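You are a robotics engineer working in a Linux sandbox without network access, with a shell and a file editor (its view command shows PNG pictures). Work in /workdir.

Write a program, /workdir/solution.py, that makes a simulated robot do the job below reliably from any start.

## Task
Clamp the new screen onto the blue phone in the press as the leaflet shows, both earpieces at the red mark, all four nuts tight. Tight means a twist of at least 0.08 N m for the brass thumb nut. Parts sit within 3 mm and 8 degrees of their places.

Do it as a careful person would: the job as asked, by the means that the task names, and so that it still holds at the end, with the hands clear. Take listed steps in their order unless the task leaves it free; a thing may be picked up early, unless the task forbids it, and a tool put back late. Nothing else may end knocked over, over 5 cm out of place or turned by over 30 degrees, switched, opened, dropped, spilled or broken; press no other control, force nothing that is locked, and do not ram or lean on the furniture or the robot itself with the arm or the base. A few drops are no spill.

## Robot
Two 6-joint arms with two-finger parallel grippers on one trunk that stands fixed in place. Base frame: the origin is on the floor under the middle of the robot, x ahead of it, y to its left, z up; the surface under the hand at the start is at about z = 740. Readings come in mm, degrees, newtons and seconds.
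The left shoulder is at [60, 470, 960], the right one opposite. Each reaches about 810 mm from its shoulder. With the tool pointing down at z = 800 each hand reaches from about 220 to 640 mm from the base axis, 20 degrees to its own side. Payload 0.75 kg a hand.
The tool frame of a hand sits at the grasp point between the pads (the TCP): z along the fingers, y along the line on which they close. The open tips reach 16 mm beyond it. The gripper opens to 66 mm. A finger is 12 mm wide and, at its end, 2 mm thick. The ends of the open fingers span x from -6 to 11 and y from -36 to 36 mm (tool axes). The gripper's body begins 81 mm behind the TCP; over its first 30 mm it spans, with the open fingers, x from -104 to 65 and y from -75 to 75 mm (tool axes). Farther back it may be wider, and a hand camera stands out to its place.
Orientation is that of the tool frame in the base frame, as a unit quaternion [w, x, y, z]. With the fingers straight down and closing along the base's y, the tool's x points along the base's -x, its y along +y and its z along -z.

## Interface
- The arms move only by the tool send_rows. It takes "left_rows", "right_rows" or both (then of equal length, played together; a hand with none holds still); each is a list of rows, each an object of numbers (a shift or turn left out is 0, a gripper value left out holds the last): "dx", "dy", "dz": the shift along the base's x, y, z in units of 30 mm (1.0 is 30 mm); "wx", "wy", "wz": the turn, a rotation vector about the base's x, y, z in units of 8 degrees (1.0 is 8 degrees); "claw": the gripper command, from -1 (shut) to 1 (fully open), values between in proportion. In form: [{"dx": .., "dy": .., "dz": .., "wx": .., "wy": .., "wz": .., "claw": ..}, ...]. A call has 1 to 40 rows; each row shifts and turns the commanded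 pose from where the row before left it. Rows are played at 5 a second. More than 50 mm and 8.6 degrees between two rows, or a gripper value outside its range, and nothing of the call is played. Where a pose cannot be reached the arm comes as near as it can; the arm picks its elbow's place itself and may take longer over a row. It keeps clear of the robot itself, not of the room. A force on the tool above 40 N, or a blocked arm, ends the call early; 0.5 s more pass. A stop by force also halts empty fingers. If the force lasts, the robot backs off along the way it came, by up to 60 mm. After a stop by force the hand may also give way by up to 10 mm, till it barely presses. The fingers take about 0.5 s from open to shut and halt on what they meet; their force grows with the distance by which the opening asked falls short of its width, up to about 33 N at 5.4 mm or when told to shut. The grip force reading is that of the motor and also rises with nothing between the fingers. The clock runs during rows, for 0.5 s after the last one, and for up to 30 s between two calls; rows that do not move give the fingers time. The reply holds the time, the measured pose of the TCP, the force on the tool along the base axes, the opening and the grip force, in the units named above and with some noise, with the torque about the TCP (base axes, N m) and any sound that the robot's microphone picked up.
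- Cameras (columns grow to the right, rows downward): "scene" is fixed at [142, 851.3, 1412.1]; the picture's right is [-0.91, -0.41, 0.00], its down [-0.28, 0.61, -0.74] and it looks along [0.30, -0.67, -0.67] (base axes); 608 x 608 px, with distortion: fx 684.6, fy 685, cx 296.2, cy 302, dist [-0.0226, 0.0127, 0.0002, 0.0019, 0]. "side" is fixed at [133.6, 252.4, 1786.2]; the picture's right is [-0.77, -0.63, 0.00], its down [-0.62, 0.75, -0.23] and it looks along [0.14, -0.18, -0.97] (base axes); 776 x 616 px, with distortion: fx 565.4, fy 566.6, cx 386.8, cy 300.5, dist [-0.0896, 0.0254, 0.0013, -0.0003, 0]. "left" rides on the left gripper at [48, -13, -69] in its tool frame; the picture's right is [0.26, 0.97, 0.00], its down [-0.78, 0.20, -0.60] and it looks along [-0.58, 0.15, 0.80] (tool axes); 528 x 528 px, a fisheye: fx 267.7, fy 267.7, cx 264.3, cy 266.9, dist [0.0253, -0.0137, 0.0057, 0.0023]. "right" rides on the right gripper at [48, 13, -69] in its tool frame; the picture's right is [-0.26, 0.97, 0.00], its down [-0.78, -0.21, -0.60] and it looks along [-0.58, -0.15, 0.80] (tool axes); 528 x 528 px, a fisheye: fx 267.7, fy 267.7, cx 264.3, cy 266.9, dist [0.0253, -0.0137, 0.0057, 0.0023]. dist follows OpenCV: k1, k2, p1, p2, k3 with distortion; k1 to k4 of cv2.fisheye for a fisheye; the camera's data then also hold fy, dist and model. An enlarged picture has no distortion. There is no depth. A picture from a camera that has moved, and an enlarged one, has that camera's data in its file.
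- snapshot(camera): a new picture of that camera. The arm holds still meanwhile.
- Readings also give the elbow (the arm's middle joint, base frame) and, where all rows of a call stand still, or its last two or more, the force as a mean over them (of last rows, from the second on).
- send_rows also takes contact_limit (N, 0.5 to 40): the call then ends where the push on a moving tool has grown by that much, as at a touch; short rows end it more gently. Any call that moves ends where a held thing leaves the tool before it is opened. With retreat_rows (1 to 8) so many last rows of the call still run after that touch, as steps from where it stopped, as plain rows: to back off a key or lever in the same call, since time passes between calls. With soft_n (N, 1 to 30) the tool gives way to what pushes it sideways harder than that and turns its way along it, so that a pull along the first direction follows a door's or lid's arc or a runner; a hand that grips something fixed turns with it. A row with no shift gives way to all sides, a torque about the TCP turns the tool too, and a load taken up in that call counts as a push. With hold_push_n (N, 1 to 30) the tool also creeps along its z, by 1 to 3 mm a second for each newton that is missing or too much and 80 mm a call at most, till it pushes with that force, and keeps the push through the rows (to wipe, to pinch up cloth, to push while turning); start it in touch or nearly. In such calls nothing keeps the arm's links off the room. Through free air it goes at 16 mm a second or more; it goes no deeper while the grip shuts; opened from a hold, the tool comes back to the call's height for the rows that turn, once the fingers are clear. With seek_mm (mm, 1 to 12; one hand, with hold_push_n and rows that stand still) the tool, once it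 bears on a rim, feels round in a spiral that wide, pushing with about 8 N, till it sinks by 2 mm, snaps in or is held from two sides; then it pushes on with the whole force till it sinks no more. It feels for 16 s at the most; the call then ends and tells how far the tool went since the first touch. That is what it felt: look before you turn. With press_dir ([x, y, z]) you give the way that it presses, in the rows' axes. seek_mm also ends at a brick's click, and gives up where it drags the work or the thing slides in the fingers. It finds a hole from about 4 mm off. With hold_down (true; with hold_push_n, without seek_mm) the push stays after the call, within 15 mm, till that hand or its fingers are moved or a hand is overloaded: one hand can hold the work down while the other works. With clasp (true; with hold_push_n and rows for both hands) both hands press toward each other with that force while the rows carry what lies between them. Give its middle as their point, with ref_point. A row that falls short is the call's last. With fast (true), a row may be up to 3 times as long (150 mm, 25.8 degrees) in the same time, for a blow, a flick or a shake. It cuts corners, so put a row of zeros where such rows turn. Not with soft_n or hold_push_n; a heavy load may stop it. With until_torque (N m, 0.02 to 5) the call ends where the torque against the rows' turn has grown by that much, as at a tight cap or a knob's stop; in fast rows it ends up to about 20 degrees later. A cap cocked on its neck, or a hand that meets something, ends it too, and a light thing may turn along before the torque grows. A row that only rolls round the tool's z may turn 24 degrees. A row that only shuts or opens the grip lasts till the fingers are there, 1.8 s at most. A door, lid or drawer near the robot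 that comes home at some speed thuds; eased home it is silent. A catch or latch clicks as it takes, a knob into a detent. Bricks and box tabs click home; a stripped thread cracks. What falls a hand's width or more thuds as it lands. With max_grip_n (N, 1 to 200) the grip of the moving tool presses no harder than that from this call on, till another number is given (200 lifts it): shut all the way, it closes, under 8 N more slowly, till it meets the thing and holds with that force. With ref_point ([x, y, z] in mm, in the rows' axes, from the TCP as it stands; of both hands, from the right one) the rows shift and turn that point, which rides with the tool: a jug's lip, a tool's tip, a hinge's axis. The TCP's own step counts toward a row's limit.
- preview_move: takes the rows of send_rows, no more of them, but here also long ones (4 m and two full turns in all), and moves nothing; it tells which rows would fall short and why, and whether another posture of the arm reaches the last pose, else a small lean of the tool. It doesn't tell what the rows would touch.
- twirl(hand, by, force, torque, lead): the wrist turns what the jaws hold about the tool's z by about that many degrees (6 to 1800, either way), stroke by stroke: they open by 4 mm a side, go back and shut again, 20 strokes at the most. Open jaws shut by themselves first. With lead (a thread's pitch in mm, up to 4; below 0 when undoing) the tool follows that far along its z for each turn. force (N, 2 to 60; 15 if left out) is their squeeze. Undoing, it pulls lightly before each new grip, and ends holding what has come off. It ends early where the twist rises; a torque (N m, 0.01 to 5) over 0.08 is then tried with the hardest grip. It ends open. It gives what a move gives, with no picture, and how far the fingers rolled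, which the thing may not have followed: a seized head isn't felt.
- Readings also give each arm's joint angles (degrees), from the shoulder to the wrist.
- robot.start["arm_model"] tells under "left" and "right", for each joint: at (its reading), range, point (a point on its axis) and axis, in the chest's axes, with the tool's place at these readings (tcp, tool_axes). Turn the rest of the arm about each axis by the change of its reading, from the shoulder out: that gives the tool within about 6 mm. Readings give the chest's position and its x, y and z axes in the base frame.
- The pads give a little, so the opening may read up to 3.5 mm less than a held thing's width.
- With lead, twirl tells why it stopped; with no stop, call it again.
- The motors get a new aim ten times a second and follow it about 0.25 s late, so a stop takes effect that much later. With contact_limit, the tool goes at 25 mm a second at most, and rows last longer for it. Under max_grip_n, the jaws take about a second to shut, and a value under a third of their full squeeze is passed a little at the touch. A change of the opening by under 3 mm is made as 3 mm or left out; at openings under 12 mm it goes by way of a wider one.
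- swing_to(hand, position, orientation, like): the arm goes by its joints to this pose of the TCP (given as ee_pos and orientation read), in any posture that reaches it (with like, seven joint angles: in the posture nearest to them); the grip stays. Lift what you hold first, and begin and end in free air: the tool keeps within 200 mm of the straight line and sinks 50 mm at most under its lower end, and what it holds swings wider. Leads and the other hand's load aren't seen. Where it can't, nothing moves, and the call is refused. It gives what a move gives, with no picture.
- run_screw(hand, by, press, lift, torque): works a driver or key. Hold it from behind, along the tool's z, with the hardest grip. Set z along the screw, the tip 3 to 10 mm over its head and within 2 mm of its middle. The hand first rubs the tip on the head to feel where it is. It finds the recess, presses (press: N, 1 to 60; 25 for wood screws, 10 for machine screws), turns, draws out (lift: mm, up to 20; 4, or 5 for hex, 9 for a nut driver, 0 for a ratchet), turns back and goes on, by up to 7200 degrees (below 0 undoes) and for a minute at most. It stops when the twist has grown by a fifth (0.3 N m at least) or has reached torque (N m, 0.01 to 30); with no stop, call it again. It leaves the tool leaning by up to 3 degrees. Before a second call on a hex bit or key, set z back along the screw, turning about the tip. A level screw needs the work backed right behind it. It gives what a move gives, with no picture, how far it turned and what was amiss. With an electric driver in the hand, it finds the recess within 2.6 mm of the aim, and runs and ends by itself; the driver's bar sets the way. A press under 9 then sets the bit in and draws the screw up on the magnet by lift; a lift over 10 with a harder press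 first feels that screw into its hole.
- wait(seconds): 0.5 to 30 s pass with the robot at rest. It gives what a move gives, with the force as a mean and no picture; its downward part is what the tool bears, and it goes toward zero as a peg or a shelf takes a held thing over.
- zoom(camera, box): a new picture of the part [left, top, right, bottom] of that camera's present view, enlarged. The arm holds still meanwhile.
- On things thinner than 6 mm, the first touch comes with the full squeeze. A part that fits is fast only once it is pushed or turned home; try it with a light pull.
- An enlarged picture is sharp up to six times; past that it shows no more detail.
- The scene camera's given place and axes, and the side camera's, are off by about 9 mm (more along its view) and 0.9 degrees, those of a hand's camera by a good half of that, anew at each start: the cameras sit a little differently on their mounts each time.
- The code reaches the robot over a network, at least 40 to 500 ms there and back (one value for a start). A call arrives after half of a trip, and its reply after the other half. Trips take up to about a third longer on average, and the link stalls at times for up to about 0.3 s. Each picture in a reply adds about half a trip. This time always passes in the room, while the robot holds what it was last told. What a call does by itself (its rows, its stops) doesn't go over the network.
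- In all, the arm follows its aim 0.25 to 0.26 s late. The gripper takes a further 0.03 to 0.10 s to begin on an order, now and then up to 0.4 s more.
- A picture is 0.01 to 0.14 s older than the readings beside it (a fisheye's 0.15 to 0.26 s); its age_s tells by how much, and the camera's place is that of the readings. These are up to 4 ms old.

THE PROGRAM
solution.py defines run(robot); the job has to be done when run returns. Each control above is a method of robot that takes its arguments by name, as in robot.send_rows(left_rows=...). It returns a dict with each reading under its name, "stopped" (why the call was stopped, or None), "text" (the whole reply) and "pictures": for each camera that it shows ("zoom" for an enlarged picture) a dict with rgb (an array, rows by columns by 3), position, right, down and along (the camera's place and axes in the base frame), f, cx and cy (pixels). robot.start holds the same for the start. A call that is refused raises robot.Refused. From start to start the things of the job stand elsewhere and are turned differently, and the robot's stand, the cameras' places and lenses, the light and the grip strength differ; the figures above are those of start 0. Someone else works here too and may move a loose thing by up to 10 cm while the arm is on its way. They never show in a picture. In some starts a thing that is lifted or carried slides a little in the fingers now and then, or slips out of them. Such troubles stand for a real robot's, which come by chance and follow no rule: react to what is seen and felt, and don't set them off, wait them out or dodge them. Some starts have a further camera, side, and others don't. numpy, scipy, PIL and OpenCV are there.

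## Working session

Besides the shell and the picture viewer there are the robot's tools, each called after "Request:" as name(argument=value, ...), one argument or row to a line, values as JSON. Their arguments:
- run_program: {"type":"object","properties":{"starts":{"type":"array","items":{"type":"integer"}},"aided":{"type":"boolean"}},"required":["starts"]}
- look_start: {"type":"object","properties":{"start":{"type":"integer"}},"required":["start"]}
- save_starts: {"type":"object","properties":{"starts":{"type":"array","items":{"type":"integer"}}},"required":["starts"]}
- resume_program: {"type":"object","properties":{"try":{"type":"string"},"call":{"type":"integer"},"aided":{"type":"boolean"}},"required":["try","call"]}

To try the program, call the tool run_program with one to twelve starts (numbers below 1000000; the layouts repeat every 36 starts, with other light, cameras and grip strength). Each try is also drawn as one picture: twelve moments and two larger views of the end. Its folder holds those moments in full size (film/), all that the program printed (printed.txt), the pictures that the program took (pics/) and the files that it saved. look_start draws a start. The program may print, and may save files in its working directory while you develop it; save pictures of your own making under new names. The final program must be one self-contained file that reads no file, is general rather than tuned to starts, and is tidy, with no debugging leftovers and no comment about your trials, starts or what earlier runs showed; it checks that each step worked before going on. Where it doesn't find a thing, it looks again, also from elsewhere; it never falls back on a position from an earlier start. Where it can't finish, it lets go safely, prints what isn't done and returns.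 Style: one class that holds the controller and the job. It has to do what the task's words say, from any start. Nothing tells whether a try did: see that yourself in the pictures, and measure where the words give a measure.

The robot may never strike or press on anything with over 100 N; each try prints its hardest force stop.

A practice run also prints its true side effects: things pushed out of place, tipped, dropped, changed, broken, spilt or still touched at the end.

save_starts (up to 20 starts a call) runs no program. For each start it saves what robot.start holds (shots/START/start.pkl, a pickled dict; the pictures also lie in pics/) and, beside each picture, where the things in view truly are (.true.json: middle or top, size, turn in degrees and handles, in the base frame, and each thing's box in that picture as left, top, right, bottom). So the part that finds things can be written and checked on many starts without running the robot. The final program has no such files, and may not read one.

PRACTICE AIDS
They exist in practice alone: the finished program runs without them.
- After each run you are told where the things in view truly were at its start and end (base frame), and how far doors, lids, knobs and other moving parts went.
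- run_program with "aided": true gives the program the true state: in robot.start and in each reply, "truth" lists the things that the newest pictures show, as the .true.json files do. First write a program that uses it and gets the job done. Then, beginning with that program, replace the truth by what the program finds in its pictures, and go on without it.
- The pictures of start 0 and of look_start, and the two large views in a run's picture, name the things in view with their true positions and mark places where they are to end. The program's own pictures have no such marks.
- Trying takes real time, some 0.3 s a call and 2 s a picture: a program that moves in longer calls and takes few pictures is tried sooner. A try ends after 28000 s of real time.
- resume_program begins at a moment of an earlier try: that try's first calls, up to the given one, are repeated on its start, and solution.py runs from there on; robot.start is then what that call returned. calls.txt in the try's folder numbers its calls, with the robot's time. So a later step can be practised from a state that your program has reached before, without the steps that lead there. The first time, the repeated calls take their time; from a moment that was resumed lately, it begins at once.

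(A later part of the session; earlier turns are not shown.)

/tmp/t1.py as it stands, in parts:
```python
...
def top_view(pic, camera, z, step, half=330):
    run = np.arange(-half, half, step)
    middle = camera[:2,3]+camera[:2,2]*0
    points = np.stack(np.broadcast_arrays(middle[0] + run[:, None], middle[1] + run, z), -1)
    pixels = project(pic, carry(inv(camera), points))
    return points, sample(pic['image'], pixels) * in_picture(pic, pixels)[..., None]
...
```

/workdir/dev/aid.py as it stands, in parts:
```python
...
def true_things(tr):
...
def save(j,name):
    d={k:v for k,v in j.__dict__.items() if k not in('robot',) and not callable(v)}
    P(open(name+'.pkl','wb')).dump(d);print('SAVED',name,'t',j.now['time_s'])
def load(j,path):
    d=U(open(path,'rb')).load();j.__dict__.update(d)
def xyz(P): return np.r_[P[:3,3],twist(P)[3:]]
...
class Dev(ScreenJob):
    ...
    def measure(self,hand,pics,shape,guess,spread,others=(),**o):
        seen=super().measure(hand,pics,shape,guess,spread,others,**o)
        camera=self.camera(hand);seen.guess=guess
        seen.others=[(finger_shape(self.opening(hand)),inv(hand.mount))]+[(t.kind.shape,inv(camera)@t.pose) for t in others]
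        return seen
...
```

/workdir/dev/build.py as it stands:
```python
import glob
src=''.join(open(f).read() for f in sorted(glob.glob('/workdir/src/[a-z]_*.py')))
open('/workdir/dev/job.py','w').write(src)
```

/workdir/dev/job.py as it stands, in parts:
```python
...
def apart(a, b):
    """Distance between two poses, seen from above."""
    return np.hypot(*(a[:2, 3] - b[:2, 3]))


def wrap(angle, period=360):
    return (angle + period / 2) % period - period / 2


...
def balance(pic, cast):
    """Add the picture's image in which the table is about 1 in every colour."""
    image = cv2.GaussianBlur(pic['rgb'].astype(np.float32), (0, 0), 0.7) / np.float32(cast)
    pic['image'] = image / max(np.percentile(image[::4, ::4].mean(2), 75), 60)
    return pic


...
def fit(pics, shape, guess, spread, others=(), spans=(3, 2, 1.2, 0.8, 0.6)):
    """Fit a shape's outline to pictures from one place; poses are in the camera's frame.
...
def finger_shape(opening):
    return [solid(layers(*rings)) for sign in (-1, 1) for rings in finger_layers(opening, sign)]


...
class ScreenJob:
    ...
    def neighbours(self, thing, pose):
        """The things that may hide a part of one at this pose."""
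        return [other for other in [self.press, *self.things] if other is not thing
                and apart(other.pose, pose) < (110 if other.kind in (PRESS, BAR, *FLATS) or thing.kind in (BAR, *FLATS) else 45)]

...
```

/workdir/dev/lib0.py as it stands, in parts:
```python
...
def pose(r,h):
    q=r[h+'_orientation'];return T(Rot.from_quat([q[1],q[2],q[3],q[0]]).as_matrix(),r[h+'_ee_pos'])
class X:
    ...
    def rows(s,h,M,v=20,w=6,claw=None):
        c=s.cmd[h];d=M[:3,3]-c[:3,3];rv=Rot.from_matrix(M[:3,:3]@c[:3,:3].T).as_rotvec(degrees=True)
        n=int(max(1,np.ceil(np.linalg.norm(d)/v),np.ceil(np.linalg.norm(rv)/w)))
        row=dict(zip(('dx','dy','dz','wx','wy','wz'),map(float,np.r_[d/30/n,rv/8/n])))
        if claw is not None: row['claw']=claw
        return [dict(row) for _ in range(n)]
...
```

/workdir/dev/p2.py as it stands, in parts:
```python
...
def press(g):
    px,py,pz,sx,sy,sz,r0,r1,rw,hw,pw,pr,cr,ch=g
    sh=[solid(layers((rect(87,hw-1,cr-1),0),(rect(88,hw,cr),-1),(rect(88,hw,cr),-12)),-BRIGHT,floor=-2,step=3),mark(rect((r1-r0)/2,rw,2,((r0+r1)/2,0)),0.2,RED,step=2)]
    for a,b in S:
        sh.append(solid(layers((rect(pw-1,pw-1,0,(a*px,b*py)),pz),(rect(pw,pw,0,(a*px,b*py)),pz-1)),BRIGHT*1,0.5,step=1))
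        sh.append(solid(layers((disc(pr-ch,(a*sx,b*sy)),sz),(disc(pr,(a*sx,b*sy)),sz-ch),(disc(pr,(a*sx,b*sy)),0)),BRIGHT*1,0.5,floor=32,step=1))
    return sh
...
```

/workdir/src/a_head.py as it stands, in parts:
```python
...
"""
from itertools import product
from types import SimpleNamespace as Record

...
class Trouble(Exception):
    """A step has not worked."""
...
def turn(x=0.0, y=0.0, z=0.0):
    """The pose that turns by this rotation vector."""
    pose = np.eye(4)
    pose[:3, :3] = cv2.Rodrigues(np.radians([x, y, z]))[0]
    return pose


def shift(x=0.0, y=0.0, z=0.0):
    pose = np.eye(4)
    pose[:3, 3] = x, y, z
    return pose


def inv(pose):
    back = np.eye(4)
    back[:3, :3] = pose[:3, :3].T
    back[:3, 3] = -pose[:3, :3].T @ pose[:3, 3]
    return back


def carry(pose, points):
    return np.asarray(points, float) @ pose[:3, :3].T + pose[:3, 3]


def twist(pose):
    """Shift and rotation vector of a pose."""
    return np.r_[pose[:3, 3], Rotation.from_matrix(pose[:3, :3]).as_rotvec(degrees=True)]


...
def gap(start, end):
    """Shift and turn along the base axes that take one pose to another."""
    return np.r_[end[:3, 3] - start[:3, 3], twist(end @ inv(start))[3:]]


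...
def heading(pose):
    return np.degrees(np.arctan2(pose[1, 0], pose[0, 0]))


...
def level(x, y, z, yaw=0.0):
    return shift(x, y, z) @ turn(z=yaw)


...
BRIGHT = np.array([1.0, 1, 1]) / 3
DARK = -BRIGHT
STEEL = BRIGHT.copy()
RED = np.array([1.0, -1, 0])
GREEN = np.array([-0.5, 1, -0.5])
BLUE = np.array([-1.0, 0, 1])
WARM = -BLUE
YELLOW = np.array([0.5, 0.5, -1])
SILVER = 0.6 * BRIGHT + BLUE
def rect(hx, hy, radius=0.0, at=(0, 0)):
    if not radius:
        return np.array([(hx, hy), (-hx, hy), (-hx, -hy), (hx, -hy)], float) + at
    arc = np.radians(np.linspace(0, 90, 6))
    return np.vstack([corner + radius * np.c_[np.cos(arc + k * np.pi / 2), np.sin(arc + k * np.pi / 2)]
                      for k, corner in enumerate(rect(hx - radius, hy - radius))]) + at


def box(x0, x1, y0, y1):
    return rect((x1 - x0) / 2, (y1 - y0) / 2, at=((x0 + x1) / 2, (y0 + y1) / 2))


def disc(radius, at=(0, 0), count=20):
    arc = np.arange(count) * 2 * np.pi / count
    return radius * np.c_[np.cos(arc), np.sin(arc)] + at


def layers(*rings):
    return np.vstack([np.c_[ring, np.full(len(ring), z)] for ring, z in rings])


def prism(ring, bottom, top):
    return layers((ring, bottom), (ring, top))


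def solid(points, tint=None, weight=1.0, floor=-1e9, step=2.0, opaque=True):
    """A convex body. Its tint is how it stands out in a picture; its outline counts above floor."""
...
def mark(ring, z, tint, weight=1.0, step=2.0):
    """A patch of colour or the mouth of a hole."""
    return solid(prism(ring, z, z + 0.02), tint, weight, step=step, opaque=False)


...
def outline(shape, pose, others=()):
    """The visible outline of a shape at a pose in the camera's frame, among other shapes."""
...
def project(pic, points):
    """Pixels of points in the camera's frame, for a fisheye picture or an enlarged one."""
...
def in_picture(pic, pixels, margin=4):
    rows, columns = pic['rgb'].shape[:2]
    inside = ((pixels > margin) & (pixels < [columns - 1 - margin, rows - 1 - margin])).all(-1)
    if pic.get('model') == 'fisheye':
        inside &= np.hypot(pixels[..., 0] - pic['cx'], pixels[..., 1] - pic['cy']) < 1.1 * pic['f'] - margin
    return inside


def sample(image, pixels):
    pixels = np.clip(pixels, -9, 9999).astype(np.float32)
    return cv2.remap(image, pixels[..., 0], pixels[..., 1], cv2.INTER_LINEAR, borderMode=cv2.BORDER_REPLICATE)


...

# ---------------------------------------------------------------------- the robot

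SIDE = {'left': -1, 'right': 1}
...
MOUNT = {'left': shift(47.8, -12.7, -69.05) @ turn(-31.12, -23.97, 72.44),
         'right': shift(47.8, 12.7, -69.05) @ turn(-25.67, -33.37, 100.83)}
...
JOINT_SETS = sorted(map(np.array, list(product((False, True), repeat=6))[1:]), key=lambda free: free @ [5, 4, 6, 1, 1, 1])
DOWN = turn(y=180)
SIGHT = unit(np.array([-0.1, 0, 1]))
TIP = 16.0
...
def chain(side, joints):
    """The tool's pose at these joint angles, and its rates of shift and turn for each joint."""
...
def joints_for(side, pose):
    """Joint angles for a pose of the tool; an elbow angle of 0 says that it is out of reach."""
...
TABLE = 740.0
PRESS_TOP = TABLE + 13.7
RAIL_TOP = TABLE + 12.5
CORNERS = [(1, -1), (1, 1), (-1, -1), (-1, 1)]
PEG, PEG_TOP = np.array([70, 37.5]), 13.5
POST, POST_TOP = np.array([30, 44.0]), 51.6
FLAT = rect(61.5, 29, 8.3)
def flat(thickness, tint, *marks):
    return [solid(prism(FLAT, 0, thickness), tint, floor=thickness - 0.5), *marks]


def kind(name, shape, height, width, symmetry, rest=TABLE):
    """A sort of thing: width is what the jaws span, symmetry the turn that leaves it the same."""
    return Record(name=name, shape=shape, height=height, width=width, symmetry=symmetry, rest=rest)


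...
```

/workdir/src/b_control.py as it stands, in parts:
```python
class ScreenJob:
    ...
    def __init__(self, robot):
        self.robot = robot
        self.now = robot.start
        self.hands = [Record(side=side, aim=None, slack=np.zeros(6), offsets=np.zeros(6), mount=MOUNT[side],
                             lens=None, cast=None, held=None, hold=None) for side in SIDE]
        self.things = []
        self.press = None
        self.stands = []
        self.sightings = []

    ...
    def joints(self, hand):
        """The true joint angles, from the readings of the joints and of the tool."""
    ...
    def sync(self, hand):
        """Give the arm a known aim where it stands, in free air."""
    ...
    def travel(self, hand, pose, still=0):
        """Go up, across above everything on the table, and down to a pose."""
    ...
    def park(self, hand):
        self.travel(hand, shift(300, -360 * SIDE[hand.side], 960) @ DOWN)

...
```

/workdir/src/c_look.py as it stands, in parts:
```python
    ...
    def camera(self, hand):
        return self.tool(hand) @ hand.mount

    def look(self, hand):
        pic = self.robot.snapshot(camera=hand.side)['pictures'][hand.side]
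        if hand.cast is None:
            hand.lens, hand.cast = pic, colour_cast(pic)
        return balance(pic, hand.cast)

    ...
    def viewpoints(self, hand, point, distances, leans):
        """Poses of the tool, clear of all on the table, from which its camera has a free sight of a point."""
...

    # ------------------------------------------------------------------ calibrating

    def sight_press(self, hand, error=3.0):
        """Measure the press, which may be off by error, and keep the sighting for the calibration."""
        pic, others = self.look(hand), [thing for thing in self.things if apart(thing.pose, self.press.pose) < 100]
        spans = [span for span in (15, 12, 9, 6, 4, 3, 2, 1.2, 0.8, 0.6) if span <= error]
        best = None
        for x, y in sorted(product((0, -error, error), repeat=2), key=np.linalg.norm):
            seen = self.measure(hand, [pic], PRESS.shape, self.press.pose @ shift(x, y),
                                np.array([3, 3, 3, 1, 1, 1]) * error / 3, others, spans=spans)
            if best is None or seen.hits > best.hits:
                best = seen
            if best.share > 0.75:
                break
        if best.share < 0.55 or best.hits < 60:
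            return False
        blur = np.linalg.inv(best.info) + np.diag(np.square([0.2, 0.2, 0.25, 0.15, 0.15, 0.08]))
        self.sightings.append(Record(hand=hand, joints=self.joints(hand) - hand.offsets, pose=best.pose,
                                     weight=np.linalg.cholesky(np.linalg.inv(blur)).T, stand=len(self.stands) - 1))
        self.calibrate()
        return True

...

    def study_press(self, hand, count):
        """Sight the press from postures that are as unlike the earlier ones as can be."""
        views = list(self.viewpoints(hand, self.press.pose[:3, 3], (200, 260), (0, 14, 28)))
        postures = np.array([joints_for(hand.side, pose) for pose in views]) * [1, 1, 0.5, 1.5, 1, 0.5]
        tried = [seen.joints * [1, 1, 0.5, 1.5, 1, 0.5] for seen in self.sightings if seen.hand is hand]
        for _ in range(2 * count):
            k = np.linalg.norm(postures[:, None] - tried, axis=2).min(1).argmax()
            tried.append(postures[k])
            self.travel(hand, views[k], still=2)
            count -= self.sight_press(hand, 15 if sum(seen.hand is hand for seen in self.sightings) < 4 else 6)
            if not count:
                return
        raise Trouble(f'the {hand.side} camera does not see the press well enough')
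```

```bash
cd /workdir && python3 - <<'E'
s=open('src/a_head.py').read()
s=s.replace('''# ---------------------------------------------------------------------- the robot
''','''def top_view(pic, camera, points):
    """The picture's colours at a grid of points in the base frame; blank where it does not show them."""
    pixels = project(pic, carry(inv(camera), points))
    return sample(pic['image'], pixels) * in_picture(pic, pixels)[..., None]


def coloured(image, colour):
    """Where an image lies within a colour's ranges of hue, saturation and value."""
    hsv = cv2.cvtColor(image, cv2.COLOR_RGB2HSV)
    hsv[..., 0] = (hsv[..., 0] + 60) % 360 - 60
    return cv2.inRange(hsv, *np.array(colour, float).T) > 0


def search(pic, camera, kind, rest, step):
    """Poses at the height rest where outline and colours of a kind of thing show, the best first."""
    run = np.arange(-330, 330, step)
    grid = np.stack(np.broadcast_arrays(camera[0, 3] + run[:, None], camera[1, 3] + run, rest + kind.height), -1)
    image, rim = top_view(pic, camera, grid), outline(kind.shape, shift(z=5000) @ DOWN)
    keep = np.flatnonzero(np.abs(rim.points[:, 2] - kind.height) < 1.5)
    keep = keep[::max(1, len(keep) // 50)]
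    radius = np.linalg.norm(rim.points[keep, :2], axis=1).max()
    margin = int(radius / step) + 2

    @cache
    def edges(tint, way):
        grey = image @ np.float32(tint)
        slope = np.dstack([cv2.Sobel(grey, -1, 0, 1), cv2.Sobel(grey, -1, 1, 0)]) / 4
        fall = -slope @ np.float32([np.cos(way * np.pi / 8), np.sin(way * np.pi / 8)])
        strength = np.clip((fall - 0.02) / 0.1, 0, 1) * (fall > 0.88 * np.linalg.norm(slope, axis=2))
        return np.pad(cv2.dilate(strength, np.ones((3, 3))), margin)

    def mean_at(maps, points, yaw):
        cells = np.rint(points[:, :2] @ turn(z=-yaw)[:2, :2] / step).astype(int) + margin
        return sum(part[i:i + len(run), j:j + len(run)] for part, (i, j) in zip(maps, cells)) / len(cells)

    patches = [(np.pad(np.float32(coloured(image, colour)), margin), points) for colour, points in kind.patches]
    yaws = np.arange(0, max(kind.symmetry, 1), np.degrees(1.5 * step / radius))
    best, best_yaw = np.zeros((2, len(run), len(run)), np.float32)
    for yaw in yaws:
        ways = np.rint((np.degrees(np.arctan2(rim.out[keep, 1], rim.out[keep, 0])) + yaw) / 22.5) % 16
        score = mean_at(map(edges, map(tuple, rim.tint[keep]), ways), rim.points[keep], yaw)
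        for patch, points in patches:
            score *= np.minimum(1, 1.4 * mean_at([patch] * len(points), points, yaw))
        best_yaw[score > best], best = yaw, np.maximum(best, score)
    best, found = cv2.GaussianBlur(best, (0, 0), 0.8), []
    while best.max() > 0.4 and len(found) < kind.count + 2:
        i, j = np.unravel_index(best.argmax(), best.shape)
        found.append((best[i, j], level(*grid[i, j, :2], rest, best_yaw[i, j])))
        cv2.circle(best, (int(j), int(i)), int(20 / step), 0, -1)
    return found


# ---------------------------------------------------------------------- the robot
''')
s=s.replace("from itertools import product\n","from functools import cache\nfrom itertools import product\n")
i=s.index("def kind(name")
s=s[:i]+'''def kind(name, count, height, width, symmetry, shape, patches, rest=TABLE):
    """A sort of thing: the jaws span its width, its symmetry is the turn that leaves it the same,
    and its patches are colours, each with points on its top that have it."""
    return Record(**locals())


BLACK = (-60, 300), (0, 0.5), (0.05, 0.62)
GREY = (-60, 300), (0, 0.22), (0.6, 9)
SCARLET = (-20, 13), (0.4, 1), (0.4, 9)
ORANGE = (12, 40), (0.5, 1), (0.4, 9)
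GOLD = (36, 70), (0.25, 1), (0.4, 9)
GRASS = (100, 170), (0.25, 1), (0.4, 9)
NAVY = (190, 245), (0.3, 1), (0.3, 9)
BORDER, MIDDLE = rect(59.5, 27, 6.3)[::2], disc(1, count=8) * [36, 18]

PRESS = kind('press', 1, 0, 0, 360, [
    solid(layers((rect(87, 67, 4), 0), (rect(88, 68, 5), -1), (rect(88, 68, 5), -12)), DARK, floor=-2, step=3),
    mark(rect(6, 12, 2, (78, 0)), 0.2, RED),
    *(solid(layers((rect(3, 3, at=PEG * c), PEG_TOP), (rect(4, 4, at=PEG * c), PEG_TOP - 1)), STEEL, 0.5, step=1)
      for c in CORNERS),
    *(solid(layers((disc(2, POST * c), POST_TOP), (disc(3, POST * c), POST_TOP - 1), (disc(3, POST * c), 0)),
            STEEL, 0.5, floor=32, step=1) for c in CORNERS)],
    [(BLACK, np.vstack([rect(78, 58), rect(10, 58)])), (SCARLET, rect(1, 5, at=(78, 0)))], PRESS_TOP)
STOP = kind('corner stop', 4, 24, 30, 360, [
    *(solid(prism(ring, 0, 24), WARM, floor=5, step=1)
      for ring in (rect(7.9, 7.9), box(0, 21.9, -0.9, 7.9), box(-0.9, 7.9, 0, 21.9))),
    mark(rect(4.35, 4.35), 24, BLUE, 0.5, step=1)],
    [(ORANGE, np.array([(12, 3.5), (18, 3.5), (3.5, 12), (3.5, 18)]))])
BAR = kind('clamp bar', 2, 10, 20, 180, [
    solid(prism(rect(56, 10, 3), 0, 10), RED, floor=3),
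    *(mark(disc(3.75, (end, 0)), 10, -RED, step=1) for end in (-44, 44))],
    [(SCARLET, np.vstack([rect(32, 5), rect(10, 5)]))])
NUT = kind('thumb nut', 4, 14, 23.5, 0, [
    solid(prism(disc(11.7, count=36), 0, 14), YELLOW, floor=4, step=1),
    mark(disc(3.3), 14, DARK, step=0.7)],
    [(GOLD, disc(8, count=8))])
GREEN_PAD = kind('green pad', 1, 3, 58, 180, flat(3, GREEN), [(GRASS, MIDDLE)], RAIL_TOP)
PHONE = kind('phone', 1, 8, 58, 360, flat(8, BLUE, mark(box(8, 18, -21, 21), 7.6, RED, 0.2)),
             [(NAVY, BORDER), (GREY, rect(15, 15, at=(-20, 0)))], RAIL_TOP)
BEZEL = kind('bezel', 1, 2, 58, 180, flat(2, BRIGHT, mark(rect(52, 24, 2), 2, DARK, 0.3)), [(GREY, BORDER)], RAIL_TOP)
SCREEN = kind('screen', 1, 3, 58, 360, flat(3, BRIGHT, mark(box(-50.7, 43, -26, 26), 3, DARK, 0.5),
                                            mark(rect(1.7, 9, 1.5, (54, 0)), 3, DARK, 0.5, step=1)),
              [(BLACK, MIDDLE), (GREY, rect(56, 18))], RAIL_TOP)
YELLOW_PAD = kind('yellow pad', 1, 6, 58, 180, flat(6, YELLOW), [(GOLD, MIDDLE)], RAIL_TOP)
PLATE = kind('pressure plate', 1, 10, 58, 180,
             [solid(layers((rect(60.8, 28.3, 7.6), 10), (FLAT, 9.3), (FLAT, 0)), SILVER, floor=9)],
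             [(GREY, MIDDLE)], RAIL_TOP)
FLATS = [GREEN_PAD, PHONE, BEZEL, SCREEN, YELLOW_PAD, PLATE]
PARTS = [STOP, *FLATS, BAR, NUT]


'''
open('src/a_head.py','w').write(s)

s=open('src/c_look.py').read()
i=s.index("    def sight_press");j=s.index("        blur = np.linalg.inv")
s=s[:i]+'''    def sight_press(self, hand, error=3.0):
        """Measure the press, which may be off by error, and keep the sighting for the calibration."""
        pic = self.look(hand)
        if error > 3:
            guesses = [guess for _, guess in search(pic, self.camera(hand), PRESS, PRESS_TOP, 3.5)]
        else:
            guesses = [self.press.pose]
        spans = [span for span in (9, 6, 4, 3, 2, 1.2, 0.8, 0.6) if span <= error]
        fits = [self.measure(hand, [pic], PRESS.shape, guess, np.array([3, 3, 3, 1, 1, 1]) * error / 3,
                             self.neighbours(self.press, guess), spans=spans) for guess in guesses]
        best = max(fits, key=lambda seen: seen.hits, default=None)
        if best is None or best.share < 0.55 or best.hits < 60:
            return False
        self.stands = self.stands or [level(*best.place[:2, 3], PRESS_TOP, heading(best.place))]
'''+s[j:]
i=s.index("    def study_press")
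s=s[:i]+'''    def study_press(self, hand, count):
        """Find the press, and sight it from postures that are as unlike each other as can be."""
        spots = [self.press.pose[:2, 3]] * bool(self.stands) + [(460, 60), (460, -60), (380, 160), (380, -160), (560, 0)]
        if not any(self.view(hand, spot) and self.sight_press(hand, 15) for spot in spots):
            raise Trouble(f'the {hand.side} camera does not find the press')
        views = list(self.viewpoints(hand, self.press.pose[:3, 3], (200, 260), (0, 14, 28)))
        postures = np.array([joints_for(hand.side, pose) for pose in views]) * POSTURE
        tried = [self.joints(hand) * POSTURE]
        for _ in range(2 * count):
            k = np.linalg.norm(postures[:, None] - tried, axis=2).min(1).argmax()
            tried.append(postures[k])
            self.travel(hand, views[k], still=2)
            count -= self.sight_press(hand, 12 if len(tried) < 5 else 6)
            if not count:
                return
        raise Trouble(f'the {hand.side} camera does not see the press well enough')

'''
s=s.replace('''    # ------------------------------------------------------------------ calibrating
''','''    def view(self, hand, spot, distance=270, yaw=0):
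        """Point the hand's camera at a spot on the table, as steeply as the arm can; tell whether it can."""
        for lean in (0, 14, 28, 40):
            views = list(self.viewpoints(hand, (*spot, TABLE), [distance], [lean]))
            if views:
                self.travel(hand, min(views, key=lambda pose: np.linalg.norm(gap(pose, turn(z=yaw) @ DOWN)[3:])), still=2)
                return True
        return False

    # ------------------------------------------------------------------ calibrating
''')
open('src/c_look.py','w').write(s)
s=open('src/a_head.py').read()
s=s.replace("DOWN = turn(y=180)\n","POSTURE = np.array([1, 1, 0.5, 1.5, 1, 0.5])\nDOWN = turn(y=180)\n")
open('src/a_head.py','w').write(s)
s=open('src/b_control.py').read()
s=s.replace("self.press = None","self.press = Record(kind=PRESS, pose=level(0, 0, PRESS_TOP))")
open('src/b_control.py','w').write(s)
E
cat > solution.py <<'E'
import sys; sys.path.insert(0,'/workdir/dev')
from aid import *
def run(robot):
    j=Dev(robot);L,R=j.hands;truth=robot.start['truth']
    for h in j.hands: j.sync(h)
    j.park(R);data=[]
    for h in (L,R):
        j.study_press(h,6);print(h.side,j.now['time_s'],h.offsets,twist(inv(MOUNT[h.side])@h.mount),xyz(j.press.pose),len(j.sightings))
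        s=-SIDE[h.side]
        for x,y in ((530,130),(530,350),(320,380),(310,130)):
            if j.view(h,(x,s*y)):
                r=robot.snapshot(camera=h.side);pic=r['pictures'][h.side]
                data.append(dict(side=h.side,pic=pic,joints=j.joints(h)-h.offsets,truth=r['truth']))
            else: print('no view',x,s*y)
        j.park(h)
    for d in data:
        h=j.hands[d['side']=='right'];d['camera']=chain(h.side,d['joints']+h.offsets)[0]@h.mount;d['cast']=h.cast
    pickle.dump((data,j.press.pose),open('survey.pkl','wb'));save(j,'cal')
E
python3 dev/build.py && python3 -c "import sys; sys.path.insert(0,'dev'); import aid" && echo ok
```

```text
ok
```

Request:
run_program(
  starts=[1,4],
  aided=true,
)

```text
start 1: the program ran to its end; ended at 138 s after 50 calls; force stops 0; side effects: none; picture: runs/019_start1/film.png
truly, at the start (base frame, mm): screen press middle [465.0, 55.0, 772.0], turned 88.0 degrees; orange corner stop middle [285.0, 391.0, 752.0], turned -97.0 degrees; orange corner stop middle [362.0, 326.0, 752.0], turned -169.0 degrees; orange corner stop middle [401.0, 206.0, 752.0], turned 124.0 degrees; orange corner stop middle [289.0, 197.0, 752.0], turned 169.0 degrees; green rubber pad middle [532.0, 368.0, 754.0], turned -81.0 degrees; open blue phone middle [546.0, 283.0, 757.0], turned -81.0 degrees; white screen bezel middle [559.0, 198.0, 754.0], turned -81.0 degrees; new phone screen middle [527.0, -89.0, 754.0], turned -80.0 degrees; yellow rubber pad middle [542.0, -173.0, 756.0], turned -80.0 degrees; pressure plate middle [557.0, -258.0, 758.0], turned -80.0 degrees; red clamp bar middle [280.0, -296.0, 745.0], turned 95.0 degrees; red clamp bar middle [352.0, -310.0, 745.0], turned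 -96.0 degrees; brass thumb nut middle [363.0, -86.0, 747.0], turned 153.0 degrees; brass thumb nut middle [322.0, -157.0, 747.0], turned 174.0 degrees; brass thumb nut middle [293.0, -54.0, 747.0], turned 147.0 degrees
truly, at the end (base frame, mm): screen press middle [465.0, 55.0, 772.0], turned 88.0 degrees; orange corner stop middle [285.0, 391.0, 752.0], turned -97.0 degrees; orange corner stop middle [362.0, 326.0, 752.0], turned -169.0 degrees; orange corner stop middle [401.0, 206.0, 752.0], turned 124.0 degrees; orange corner stop middle [289.0, 197.0, 752.0], turned 169.0 degrees; green rubber pad middle [532.0, 368.0, 754.0], turned -81.0 degrees; open blue phone middle [546.0, 283.0, 757.0], turned -81.0 degrees; white screen bezel middle [559.0, 198.0, 754.0], turned -81.0 degrees; new phone screen middle [527.0, -89.0, 754.0], turned -80.0 degrees; yellow rubber pad middle [542.0, -173.0, 756.0], turned -80.0 degrees; pressure plate middle [557.0, -258.0, 758.0], turned -80.0 degrees; red clamp bar middle [280.0, -296.0, 745.0], turned 95.0 degrees; red clamp bar middle [352.0, -310.0, 745.0], turned -96.0 degrees; brass thumb nut middle [363.0, -86.0, 747.0], turned 153.0 degrees; brass thumb nut middle [322.0, -157.0, 747.0], turned 174.0 degrees; brass thumb nut middle [293.0, -54.0, 747.0], turned 147.0 degrees
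left 49.7 [ 0.03  0.08  0.26 -2.7  -0.93  2.06] [-2.01  0.58 -7.98 -0.27 -0.22 -0.2 ] [471.63  62.07 753.7    0.     0.   178.73] 7
right 114.7 [-0.35  0.14 -0.15 -0.38  2.64 -0.01] [-1.08 -3.53 -3.21 -0.16 -0.09 -0.05] [460.2   50.76 753.7    0.     0.   177.27] 14
SAVED cal t 138.3

start 4: the program ran to its end; ended at 132 s after 50 calls; force stops 0; side effects: none; picture: runs/019_start4/film.png
truly, at the start (base frame, mm): screen press middle [472.0, 53.0, 772.0], turned -99.0 degrees; orange corner stop middle [358.0, 413.0, 752.0], turned -101.0 degrees; orange corner stop middle [288.0, 212.0, 752.0], turned 75.0 degrees; orange corner stop middle [338.0, 215.0, 752.0], turned 177.0 degrees; orange corner stop middle [354.0, 343.0, 752.0], turned 107.0 degrees; green rubber pad middle [509.0, 376.0, 754.0], turned -102.0 degrees; open blue phone middle [491.0, 292.0, 757.0], turned -102.0 degrees; white screen bezel middle [474.0, 208.0, 754.0], turned -102.0 degrees; new phone screen middle [570.0, -97.0, 754.0], turned -87.0 degrees; yellow rubber pad middle [575.0, -182.0, 756.0], turned -87.0 degrees; pressure plate middle [580.0, -268.0, 758.0], turned -87.0 degrees; red clamp bar middle [318.0, -91.0, 745.0], turned 118.0 degrees; red clamp bar middle [336.0, -267.0, 745.0], turned -104.0 degrees; brass thumb nut middle [426.0, -90.0, 747.0], turned -166.0 degrees; brass thumb nut middle [404.0, -176.0, 747.0], turned -125.0 degrees; brass thumb nut middle [442.0, -243.0, 747.0], turned -1.0 degrees
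truly, at the end (base frame, mm): screen press middle [472.0, 53.0, 772.0], turned -99.0 degrees; orange corner stop middle [358.0, 413.0, 752.0], turned -101.0 degrees; orange corner stop middle [288.0, 212.0, 752.0], turned 75.0 degrees; orange corner stop middle [338.0, 215.0, 752.0], turned 177.0 degrees; orange corner stop middle [354.0, 343.0, 752.0], turned 107.0 degrees; green rubber pad middle [509.0, 376.0, 754.0], turned -102.0 degrees; open blue phone middle [491.0, 292.0, 757.0], turned -102.0 degrees; white screen bezel middle [474.0, 208.0, 754.0], turned -102.0 degrees; new phone screen middle [570.0, -97.0, 754.0], turned -87.0 degrees; yellow rubber pad middle [575.0, -182.0, 756.0], turned -87.0 degrees; pressure plate middle [580.0, -268.0, 758.0], turned -87.0 degrees; red clamp bar middle [318.0, -91.0, 745.0], turned 118.0 degrees; red clamp bar middle [336.0, -267.0, 745.0], turned -104.0 degrees; brass thumb nut middle [426.0, -90.0, 747.0], turned -166.0 degrees; brass thumb nut middle [404.0, -176.0, 747.0], turned -125.0 degrees; brass thumb nut middle [442.0, -243.0, 747.0], turned -1.0 degrees
left 50.3 [ 0.01  0.15 -0.07 -3.28  0.38 -2.19] [ 6.77 -1.15 15.1  -0.33 -0.08 -0.07] [478.88  62.72 753.7    0.     0.    -8.08] 7
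right 115.3 [-0.64  0.25 -0.29  0.86  2.52  1.28] [-0.77  6.51  3.69 -0.67 -0.08 -0.  ] [467.85  51.62 753.7    0.     0.    -9.57] 14
SAVED cal t 131.8
```

```bash
cd /workdir && cat > dev/det.py <<'E'
import sys,glob;sys.path.insert(0,'/workdir/dev')
from aid import *
def load_survey(run):
    data,press=pickle.load(open(run+'/survey.pkl','rb'))
    T=[]
    for d in data:
        balance(d['pic'],d['cast'])
        for t in true_things(d['truth']):
            if not any(u.kind is t.kind and apart(u.pose,t.pose)<5 for u in T): T.append(t)
    return data,press,T
if __name__=='__main__':
  for run in sorted(glob.glob('/workdir/runs/'+sys.argv[1]+'*')):
    data,press,T=load_survey(run);print(run);rows={}
    t0=time.time()
    for n,d in enumerate(data):
        pic,C=d['pic'],d['camera'];others=[(finger_shape(66),inv(MOUNT[d['side']]))]
        for k in PARTS:
            for score,g in search(pic,C,k,k.rest,1.5):
                s=fit([pic],k.shape,inv(C)@g,[3,3,2,.5,.5,4],others);P=C@s.pose
                near=min([t for t in T if t.kind is k],key=lambda t:apart(t.pose,P),default=None)
                ok=near is not None and apart(near.pose,P)<15
                key=(k.name,tuple(np.round((near.pose if ok else P)[:2,3]/ (1 if ok else 20)).astype(int)*(1 if ok else 20)),'' if ok else 'FALSE')
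                rows.setdefault(key,[]).append(f'{n}:{score:.2f}/{s.share:.2f}'+(f'({wrap(heading(P)-heading(near.pose),k.symmetry):.0f})' if ok and k.symmetry and abs(wrap(heading(P)-heading(near.pose),k.symmetry))>4 else ''))
    for key in sorted(rows): print('  ',key[0],[int(v) for v in key[1]],key[2],' '.join(rows[key]))
    for t in T:
        if t.kind is not PRESS and not any(k[0]==t.kind.name and not k[2] and np.hypot(*(k[1]-t.pose[:2,3]))<3 for k in rows): print('   MISSED',t.kind.name,t.pose[:2,3])
    print('  time',time.time()-t0)
E
python3 dev/det.py 019; python3 - <<'E'
import sys;sys.path.insert(0,'/workdir/dev')
from det import *
data,_,_=load_survey('/workdir/runs/019_start4')
ims=[d['pic']['rgb'][:,:,::-1] for d in data]
cv2.imwrite('/tmp/a.png',cv2.resize(np.vstack([np.hstack(ims[:4]),np.hstack(ims[4:8])]),None,fx=.8,fy=.8,interpolation=cv2.INTER_AREA))
E
```

```text
/workdir/runs/019_start1
   bezel [500, -100] FALSE 4:0.73/0.31 7:0.63/0.35
   bezel [520, -100] FALSE 4:0.84/0.54 7:0.89/0.57
   bezel [520, 280] FALSE 1:0.50/0.22 2:0.59/0.40
   bezel [540, -280] FALSE 6:0.41/0.11
   bezel [540, -100] FALSE 7:0.55/0.32
   bezel [540, 180] FALSE 0:0.53/0.48
   bezel [540, 280] FALSE 1:0.67/0.47 2:0.61/0.32
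   bezel [559, 198]  0:0.83/0.90 0:0.51/0.52
   bezel [560, -280] FALSE 6:0.41/0.13
   bezel [560, -260] FALSE 5:0.53/0.40
   bezel [560, 280] FALSE 1:0.52/0.30 2:0.48/0.29
   bezel [720, -160] FALSE 4:0.56/0.32
   bezel [760, -600] FALSE 5:0.47/0.52
   bezel [760, -580] FALSE 5:0.44/0.23
   clamp bar [280, -296]  6:0.67/1.00 7:0.99/1.00
   clamp bar [280, -280] FALSE 7:0.58/0.56
   clamp bar [340, -340] FALSE 6:0.54/0.37
   clamp bar [340, -320] FALSE 7:0.57/0.50
   clamp bar [352, -310]  5:0.77/1.00 6:0.99/1.00 6:0.57/0.48 7:0.99/0.99
   clamp bar [540, -420] FALSE 5:0.55/0.40
   clamp bar [560, -420] FALSE 5:0.56/0.43
   clamp bar [580, -420] FALSE 5:0.54/0.45
   corner stop [280, 360] FALSE 3:0.48/0.28
   corner stop [280, 400] FALSE 2:0.45/0.37
   corner stop [281, 191]  0:0.83/0.89 3:0.93/0.98
   corner stop [291, 383]  1:0.89/0.99 2:0.95/0.94 3:0.77/0.91
   corner stop [300, 200] FALSE 0:0.51/0.42
   corner stop [300, 400] FALSE 1:0.47/0.32
   corner stop [356, 318]  0:0.75/0.80 1:0.90/0.95 1:0.58/0.34(-112) 2:0.94/1.00 3:0.85/0.98
   corner stop [360, 300] FALSE 0:0.50/0.20
   corner stop [360, 340] FALSE 2:0.44/0.20
   corner stop [380, 180] FALSE 3:0.54/0.31
   corner stop [391, 208]  0:0.81/0.82 3:0.79/0.81
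   corner stop [400, 200] FALSE 0:0.57/0.26
   corner stop [540, 300] FALSE 2:0.52/0.26
   corner stop [560, 260] FALSE 1:0.43/0.18 2:0.40/0.23
   corner stop [560, 300] FALSE 1:0.49/0.41
   green pad [520, 360] FALSE 0:0.58/0.44 1:0.58/0.42 2:0.59/0.67 3:0.59/0.56
   green pad [532, 368]  0:1.00/1.00 1:1.00/1.00 2:1.00/1.00 3:0.85/0.91
   green pad [540, 360] FALSE 3:0.49/0.63
   green pad [560, 360] FALSE 0:0.56/0.55 1:0.56/0.40 2:0.56/0.72
   phone [546, 283]  1:0.86/1.00 2:0.63/1.00
   pressure plate [200, -160] FALSE 7:0.48/0.64
   pressure plate [200, 200] FALSE 3:0.49/0.83
   pressure plate [220, -500] FALSE 6:0.64/0.74
   pressure plate [260, -100] FALSE 7:0.46/0.34
   pressure plate [300, 40] FALSE 3:0.50/0.08
   pressure plate [320, -280] FALSE 7:0.45/0.42
   pressure plate [320, -20] FALSE 4:0.60/0.33
   pressure plate [400, -580] FALSE 6:0.66/0.58
   pressure plate [400, -560] FALSE 6:0.64/0.65
   pressure plate [420, -460] FALSE 5:0.64/0.43
   pressure plate [500, 280] FALSE 0:0.60/0.54 1:0.66/0.54
   pressure plate [520, 280] FALSE 1:0.68/0.51 2:0.74/0.71
   pressure plate [540, -260] FALSE 4:0.66/0.53 5:0.63/0.37
   pressure plate [540, 120] FALSE 3:0.44/0.00
   pressure plate [540, 280] FALSE 0:0.75/0.89 1:1.00/1.00 2:0.84/0.78
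   pressure plate [557, -258]  4:0.78/0.97 5:0.99/1.00
   pressure plate [560, 200] FALSE 0:0.82/0.92
   pressure plate [560, 280] FALSE 2:0.68/0.55
   screen [500, -100] FALSE 4:0.66/0.51 7:0.47/0.60
   screen [527, -89]  4:0.94/0.96 4:0.55/0.51 7:0.99/1.00
   thumb nut [293, -54]  4:0.99/1.00 7:0.99/1.00
   thumb nut [322, -157]  4:0.99/1.00 7:0.99/1.00
   thumb nut [363, -86]  4:0.99/1.00 7:0.99/1.00
   thumb nut [400, -460] FALSE 5:0.53/0.23 6:0.49/0.27
   thumb nut [400, -300] FALSE 4:0.98/1.00 5:1.00/1.00 6:1.00/1.00 7:1.00/1.00
   thumb nut [480, -580] FALSE 5:0.47/0.51
   thumb nut [480, -520] FALSE 5:0.44/0.31
   thumb nut [480, -160] FALSE 7:0.48/0.40
   thumb nut [500, -540] FALSE 6:0.53/0.20
   thumb nut [520, -580] FALSE 6:0.43/0.40
   thumb nut [520, -560] FALSE 6:0.46/0.27
   thumb nut [580, -160] FALSE 7:0.44/1.00
   thumb nut [620, -580] FALSE 5:0.46/0.57
   thumb nut [620, -520] FALSE 5:0.43/0.39
   thumb nut [700, 360] FALSE 1:0.48/0.14
   thumb nut [740, 360] FALSE 1:0.42/0.14
   yellow pad [520, -180] FALSE 4:0.58/0.42
   yellow pad [520, -140] FALSE 7:0.46/0.61
   yellow pad [542, -173]  4:1.00/1.00 4:0.56/0.41
   yellow pad [740, 320] FALSE 1:0.52/0.03
   yellow pad [780, 320] FALSE 1:0.44/0.00
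   yellow pad [780, 340] FALSE 1:0.52/0.00
  time 32.37710118293762
/workdir/runs/019_start4
   bezel [460, 200] FALSE 0:0.59/0.40
   bezel [460, 260] FALSE 3:0.46/0.26
   bezel [460, 280] FALSE 2:0.51/0.14
   bezel [460, 300] FALSE 1:0.46/0.21
   bezel [474, 208]  0:0.97/0.63
   bezel [480, 300] FALSE 1:0.70/0.47 2:0.61/0.39 2:0.53/0.47 3:0.53/0.42 3:0.47/0.24
   bezel [500, 200] FALSE 0:0.64/0.36
   bezel [500, 280] FALSE 1:0.47/0.20
   bezel [520, -620] FALSE 5:0.53/0.23
   bezel [540, -100] FALSE 4:0.57/0.31 7:0.42/0.29
   bezel [560, -600] FALSE 6:0.42/0.42
   bezel [560, -280] FALSE 6:0.51/0.15
   bezel [560, -100] FALSE 4:0.87/0.54 7:0.52/0.49
   bezel [580, -280] FALSE 5:0.53/0.40 6:0.50/0.27
   bezel [600, -100] FALSE 4:0.64/0.31
   bezel [760, -580] FALSE 5:0.49/0.46
   clamp bar [300, -80] FALSE 4:0.56/0.48
   clamp bar [300, -60] FALSE 4:0.41/0.30
   clamp bar [318, -91]  4:0.99/0.96 7:0.99/1.00
   clamp bar [320, -100] FALSE 4:0.54/0.41 7:0.57/0.39
   clamp bar [336, -267]  7:1.00/0.95
   clamp bar [340, -240] FALSE 7:0.58/0.39
   clamp bar [540, -420] FALSE 5:0.50/0.42
   clamp bar [560, -420] FALSE 5:0.48/0.00
   clamp bar [580, -420] FALSE 5:0.46/0.49
   corner stop [280, 200] FALSE 3:0.47/0.21
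   corner stop [283, 221]  0:0.74/0.64 3:0.82/0.75
   corner stop [331, 208]  0:0.76/0.79 3:0.86/0.85
   corner stop [340, 200] FALSE 0:0.51/0.32
   corner stop [340, 380] FALSE 3:0.45/0.39
   corner stop [345, 348]  0:0.56/0.67 1:0.80/0.71 2:0.90/0.85 3:0.70/0.69
   corner stop [360, 320] FALSE 0:0.50/0.07
   corner stop [360, 340] FALSE 1:0.51/0.16 2:0.43/0.44
   corner stop [360, 420] FALSE 1:0.43/0.17 2:0.40/0.12
   corner stop [364, 405]  0:0.51/0.59 1:0.83/0.82 2:0.89/0.86 3:0.58/0.81
   corner stop [380, 420] FALSE 1:0.41/0.29
   green pad [480, 380] FALSE 0:0.54/0.54 1:0.55/0.41 3:0.53/0.59
   green pad [500, 360] FALSE 2:0.43/0.82
   green pad [509, 376]  0:1.00/1.00 1:1.00/1.00 2:0.58/0.25 3:0.98/1.00
   green pad [520, 360] FALSE 0:0.57/0.45 3:0.55/0.69
   green pad [520, 380] FALSE 1:0.57/0.41
   phone [491, 292]  0:0.44/0.99 1:0.56/0.93 2:0.57/1.00 3:0.42/1.00
   pressure plate [260, -100] FALSE 7:0.55/0.53
   pressure plate [340, -80] FALSE 7:0.49/0.00
   pressure plate [400, -580] FALSE 6:0.65/0.54
   pressure plate [400, -560] FALSE 6:0.65/0.65
   pressure plate [400, -520] FALSE 6:0.62/0.65
   pressure plate [420, -440] FALSE 5:0.54/0.29
   pressure plate [460, 200] FALSE 0:0.66/0.59
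   pressure plate [460, 300] FALSE 2:0.73/0.68 3:0.59/0.77
   pressure plate [480, 200] FALSE 0:0.96/1.00
   pressure plate [480, 280] FALSE 0:0.99/1.00 3:0.80/1.00
   pressure plate [480, 300] FALSE 1:1.00/1.00 1:0.62/0.51 2:0.85/0.76
   pressure plate [500, 280] FALSE 1:0.61/0.59 2:0.57/0.61 3:0.58/0.97
   pressure plate [540, -280] FALSE 4:0.61/0.50
   pressure plate [540, -100] FALSE 4:0.59/0.29
   pressure plate [540, -40] FALSE 7:0.54/0.14
   pressure plate [580, -268]  4:0.69/0.97 5:0.94/0.99 5:0.57/0.51
   screen [570, -97]  4:0.98/0.99 7:0.56/0.60
   screen [600, -460] FALSE 5:0.43/0.25
   screen [600, -100] FALSE 4:0.55/0.42
   screen [720, -120] FALSE 4:0.42/0.41
   thumb nut [340, -360] FALSE 4:0.84/0.99 5:0.99/1.00 6:0.99/0.99 7:0.98/1.00
   thumb nut [400, -460] FALSE 5:0.51/0.26 6:0.47/0.23
   thumb nut [400, -440] FALSE 7:0.41/0.21
   thumb nut [404, -176]  7:0.99/1.00
   thumb nut [426, -90]  4:1.00/0.97 7:0.99/1.00
   thumb nut [442, -243]  4:1.00/0.94 6:0.65/0.95 7:1.00/0.99
   thumb nut [480, -580] FALSE 5:0.45/0.44
   thumb nut [480, -520] FALSE 5:0.43/0.27
   thumb nut [520, -560] FALSE 6:0.48/0.27
   thumb nut [520, -520] FALSE 6:0.52/0.00
   thumb nut [620, -580] FALSE 5:0.46/0.58
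   thumb nut [620, -520] FALSE 5:0.43/0.38
   thumb nut [680, 340] FALSE 1:0.46/0.30
   thumb nut [700, 420] FALSE 1:0.47/0.00
   thumb nut [740, 340] FALSE 1:0.40/0.24
   yellow pad [540, -180] FALSE 4:0.56/0.38
   yellow pad [575, -182]  4:0.99/0.91 4:0.57/0.34
   yellow pad [740, 320] FALSE 1:0.76/0.55
   yellow pad [760, 300] FALSE 1:0.63/0.66
   yellow pad [780, 300] FALSE 1:0.78/0.76
  time 33.134140729904175
```

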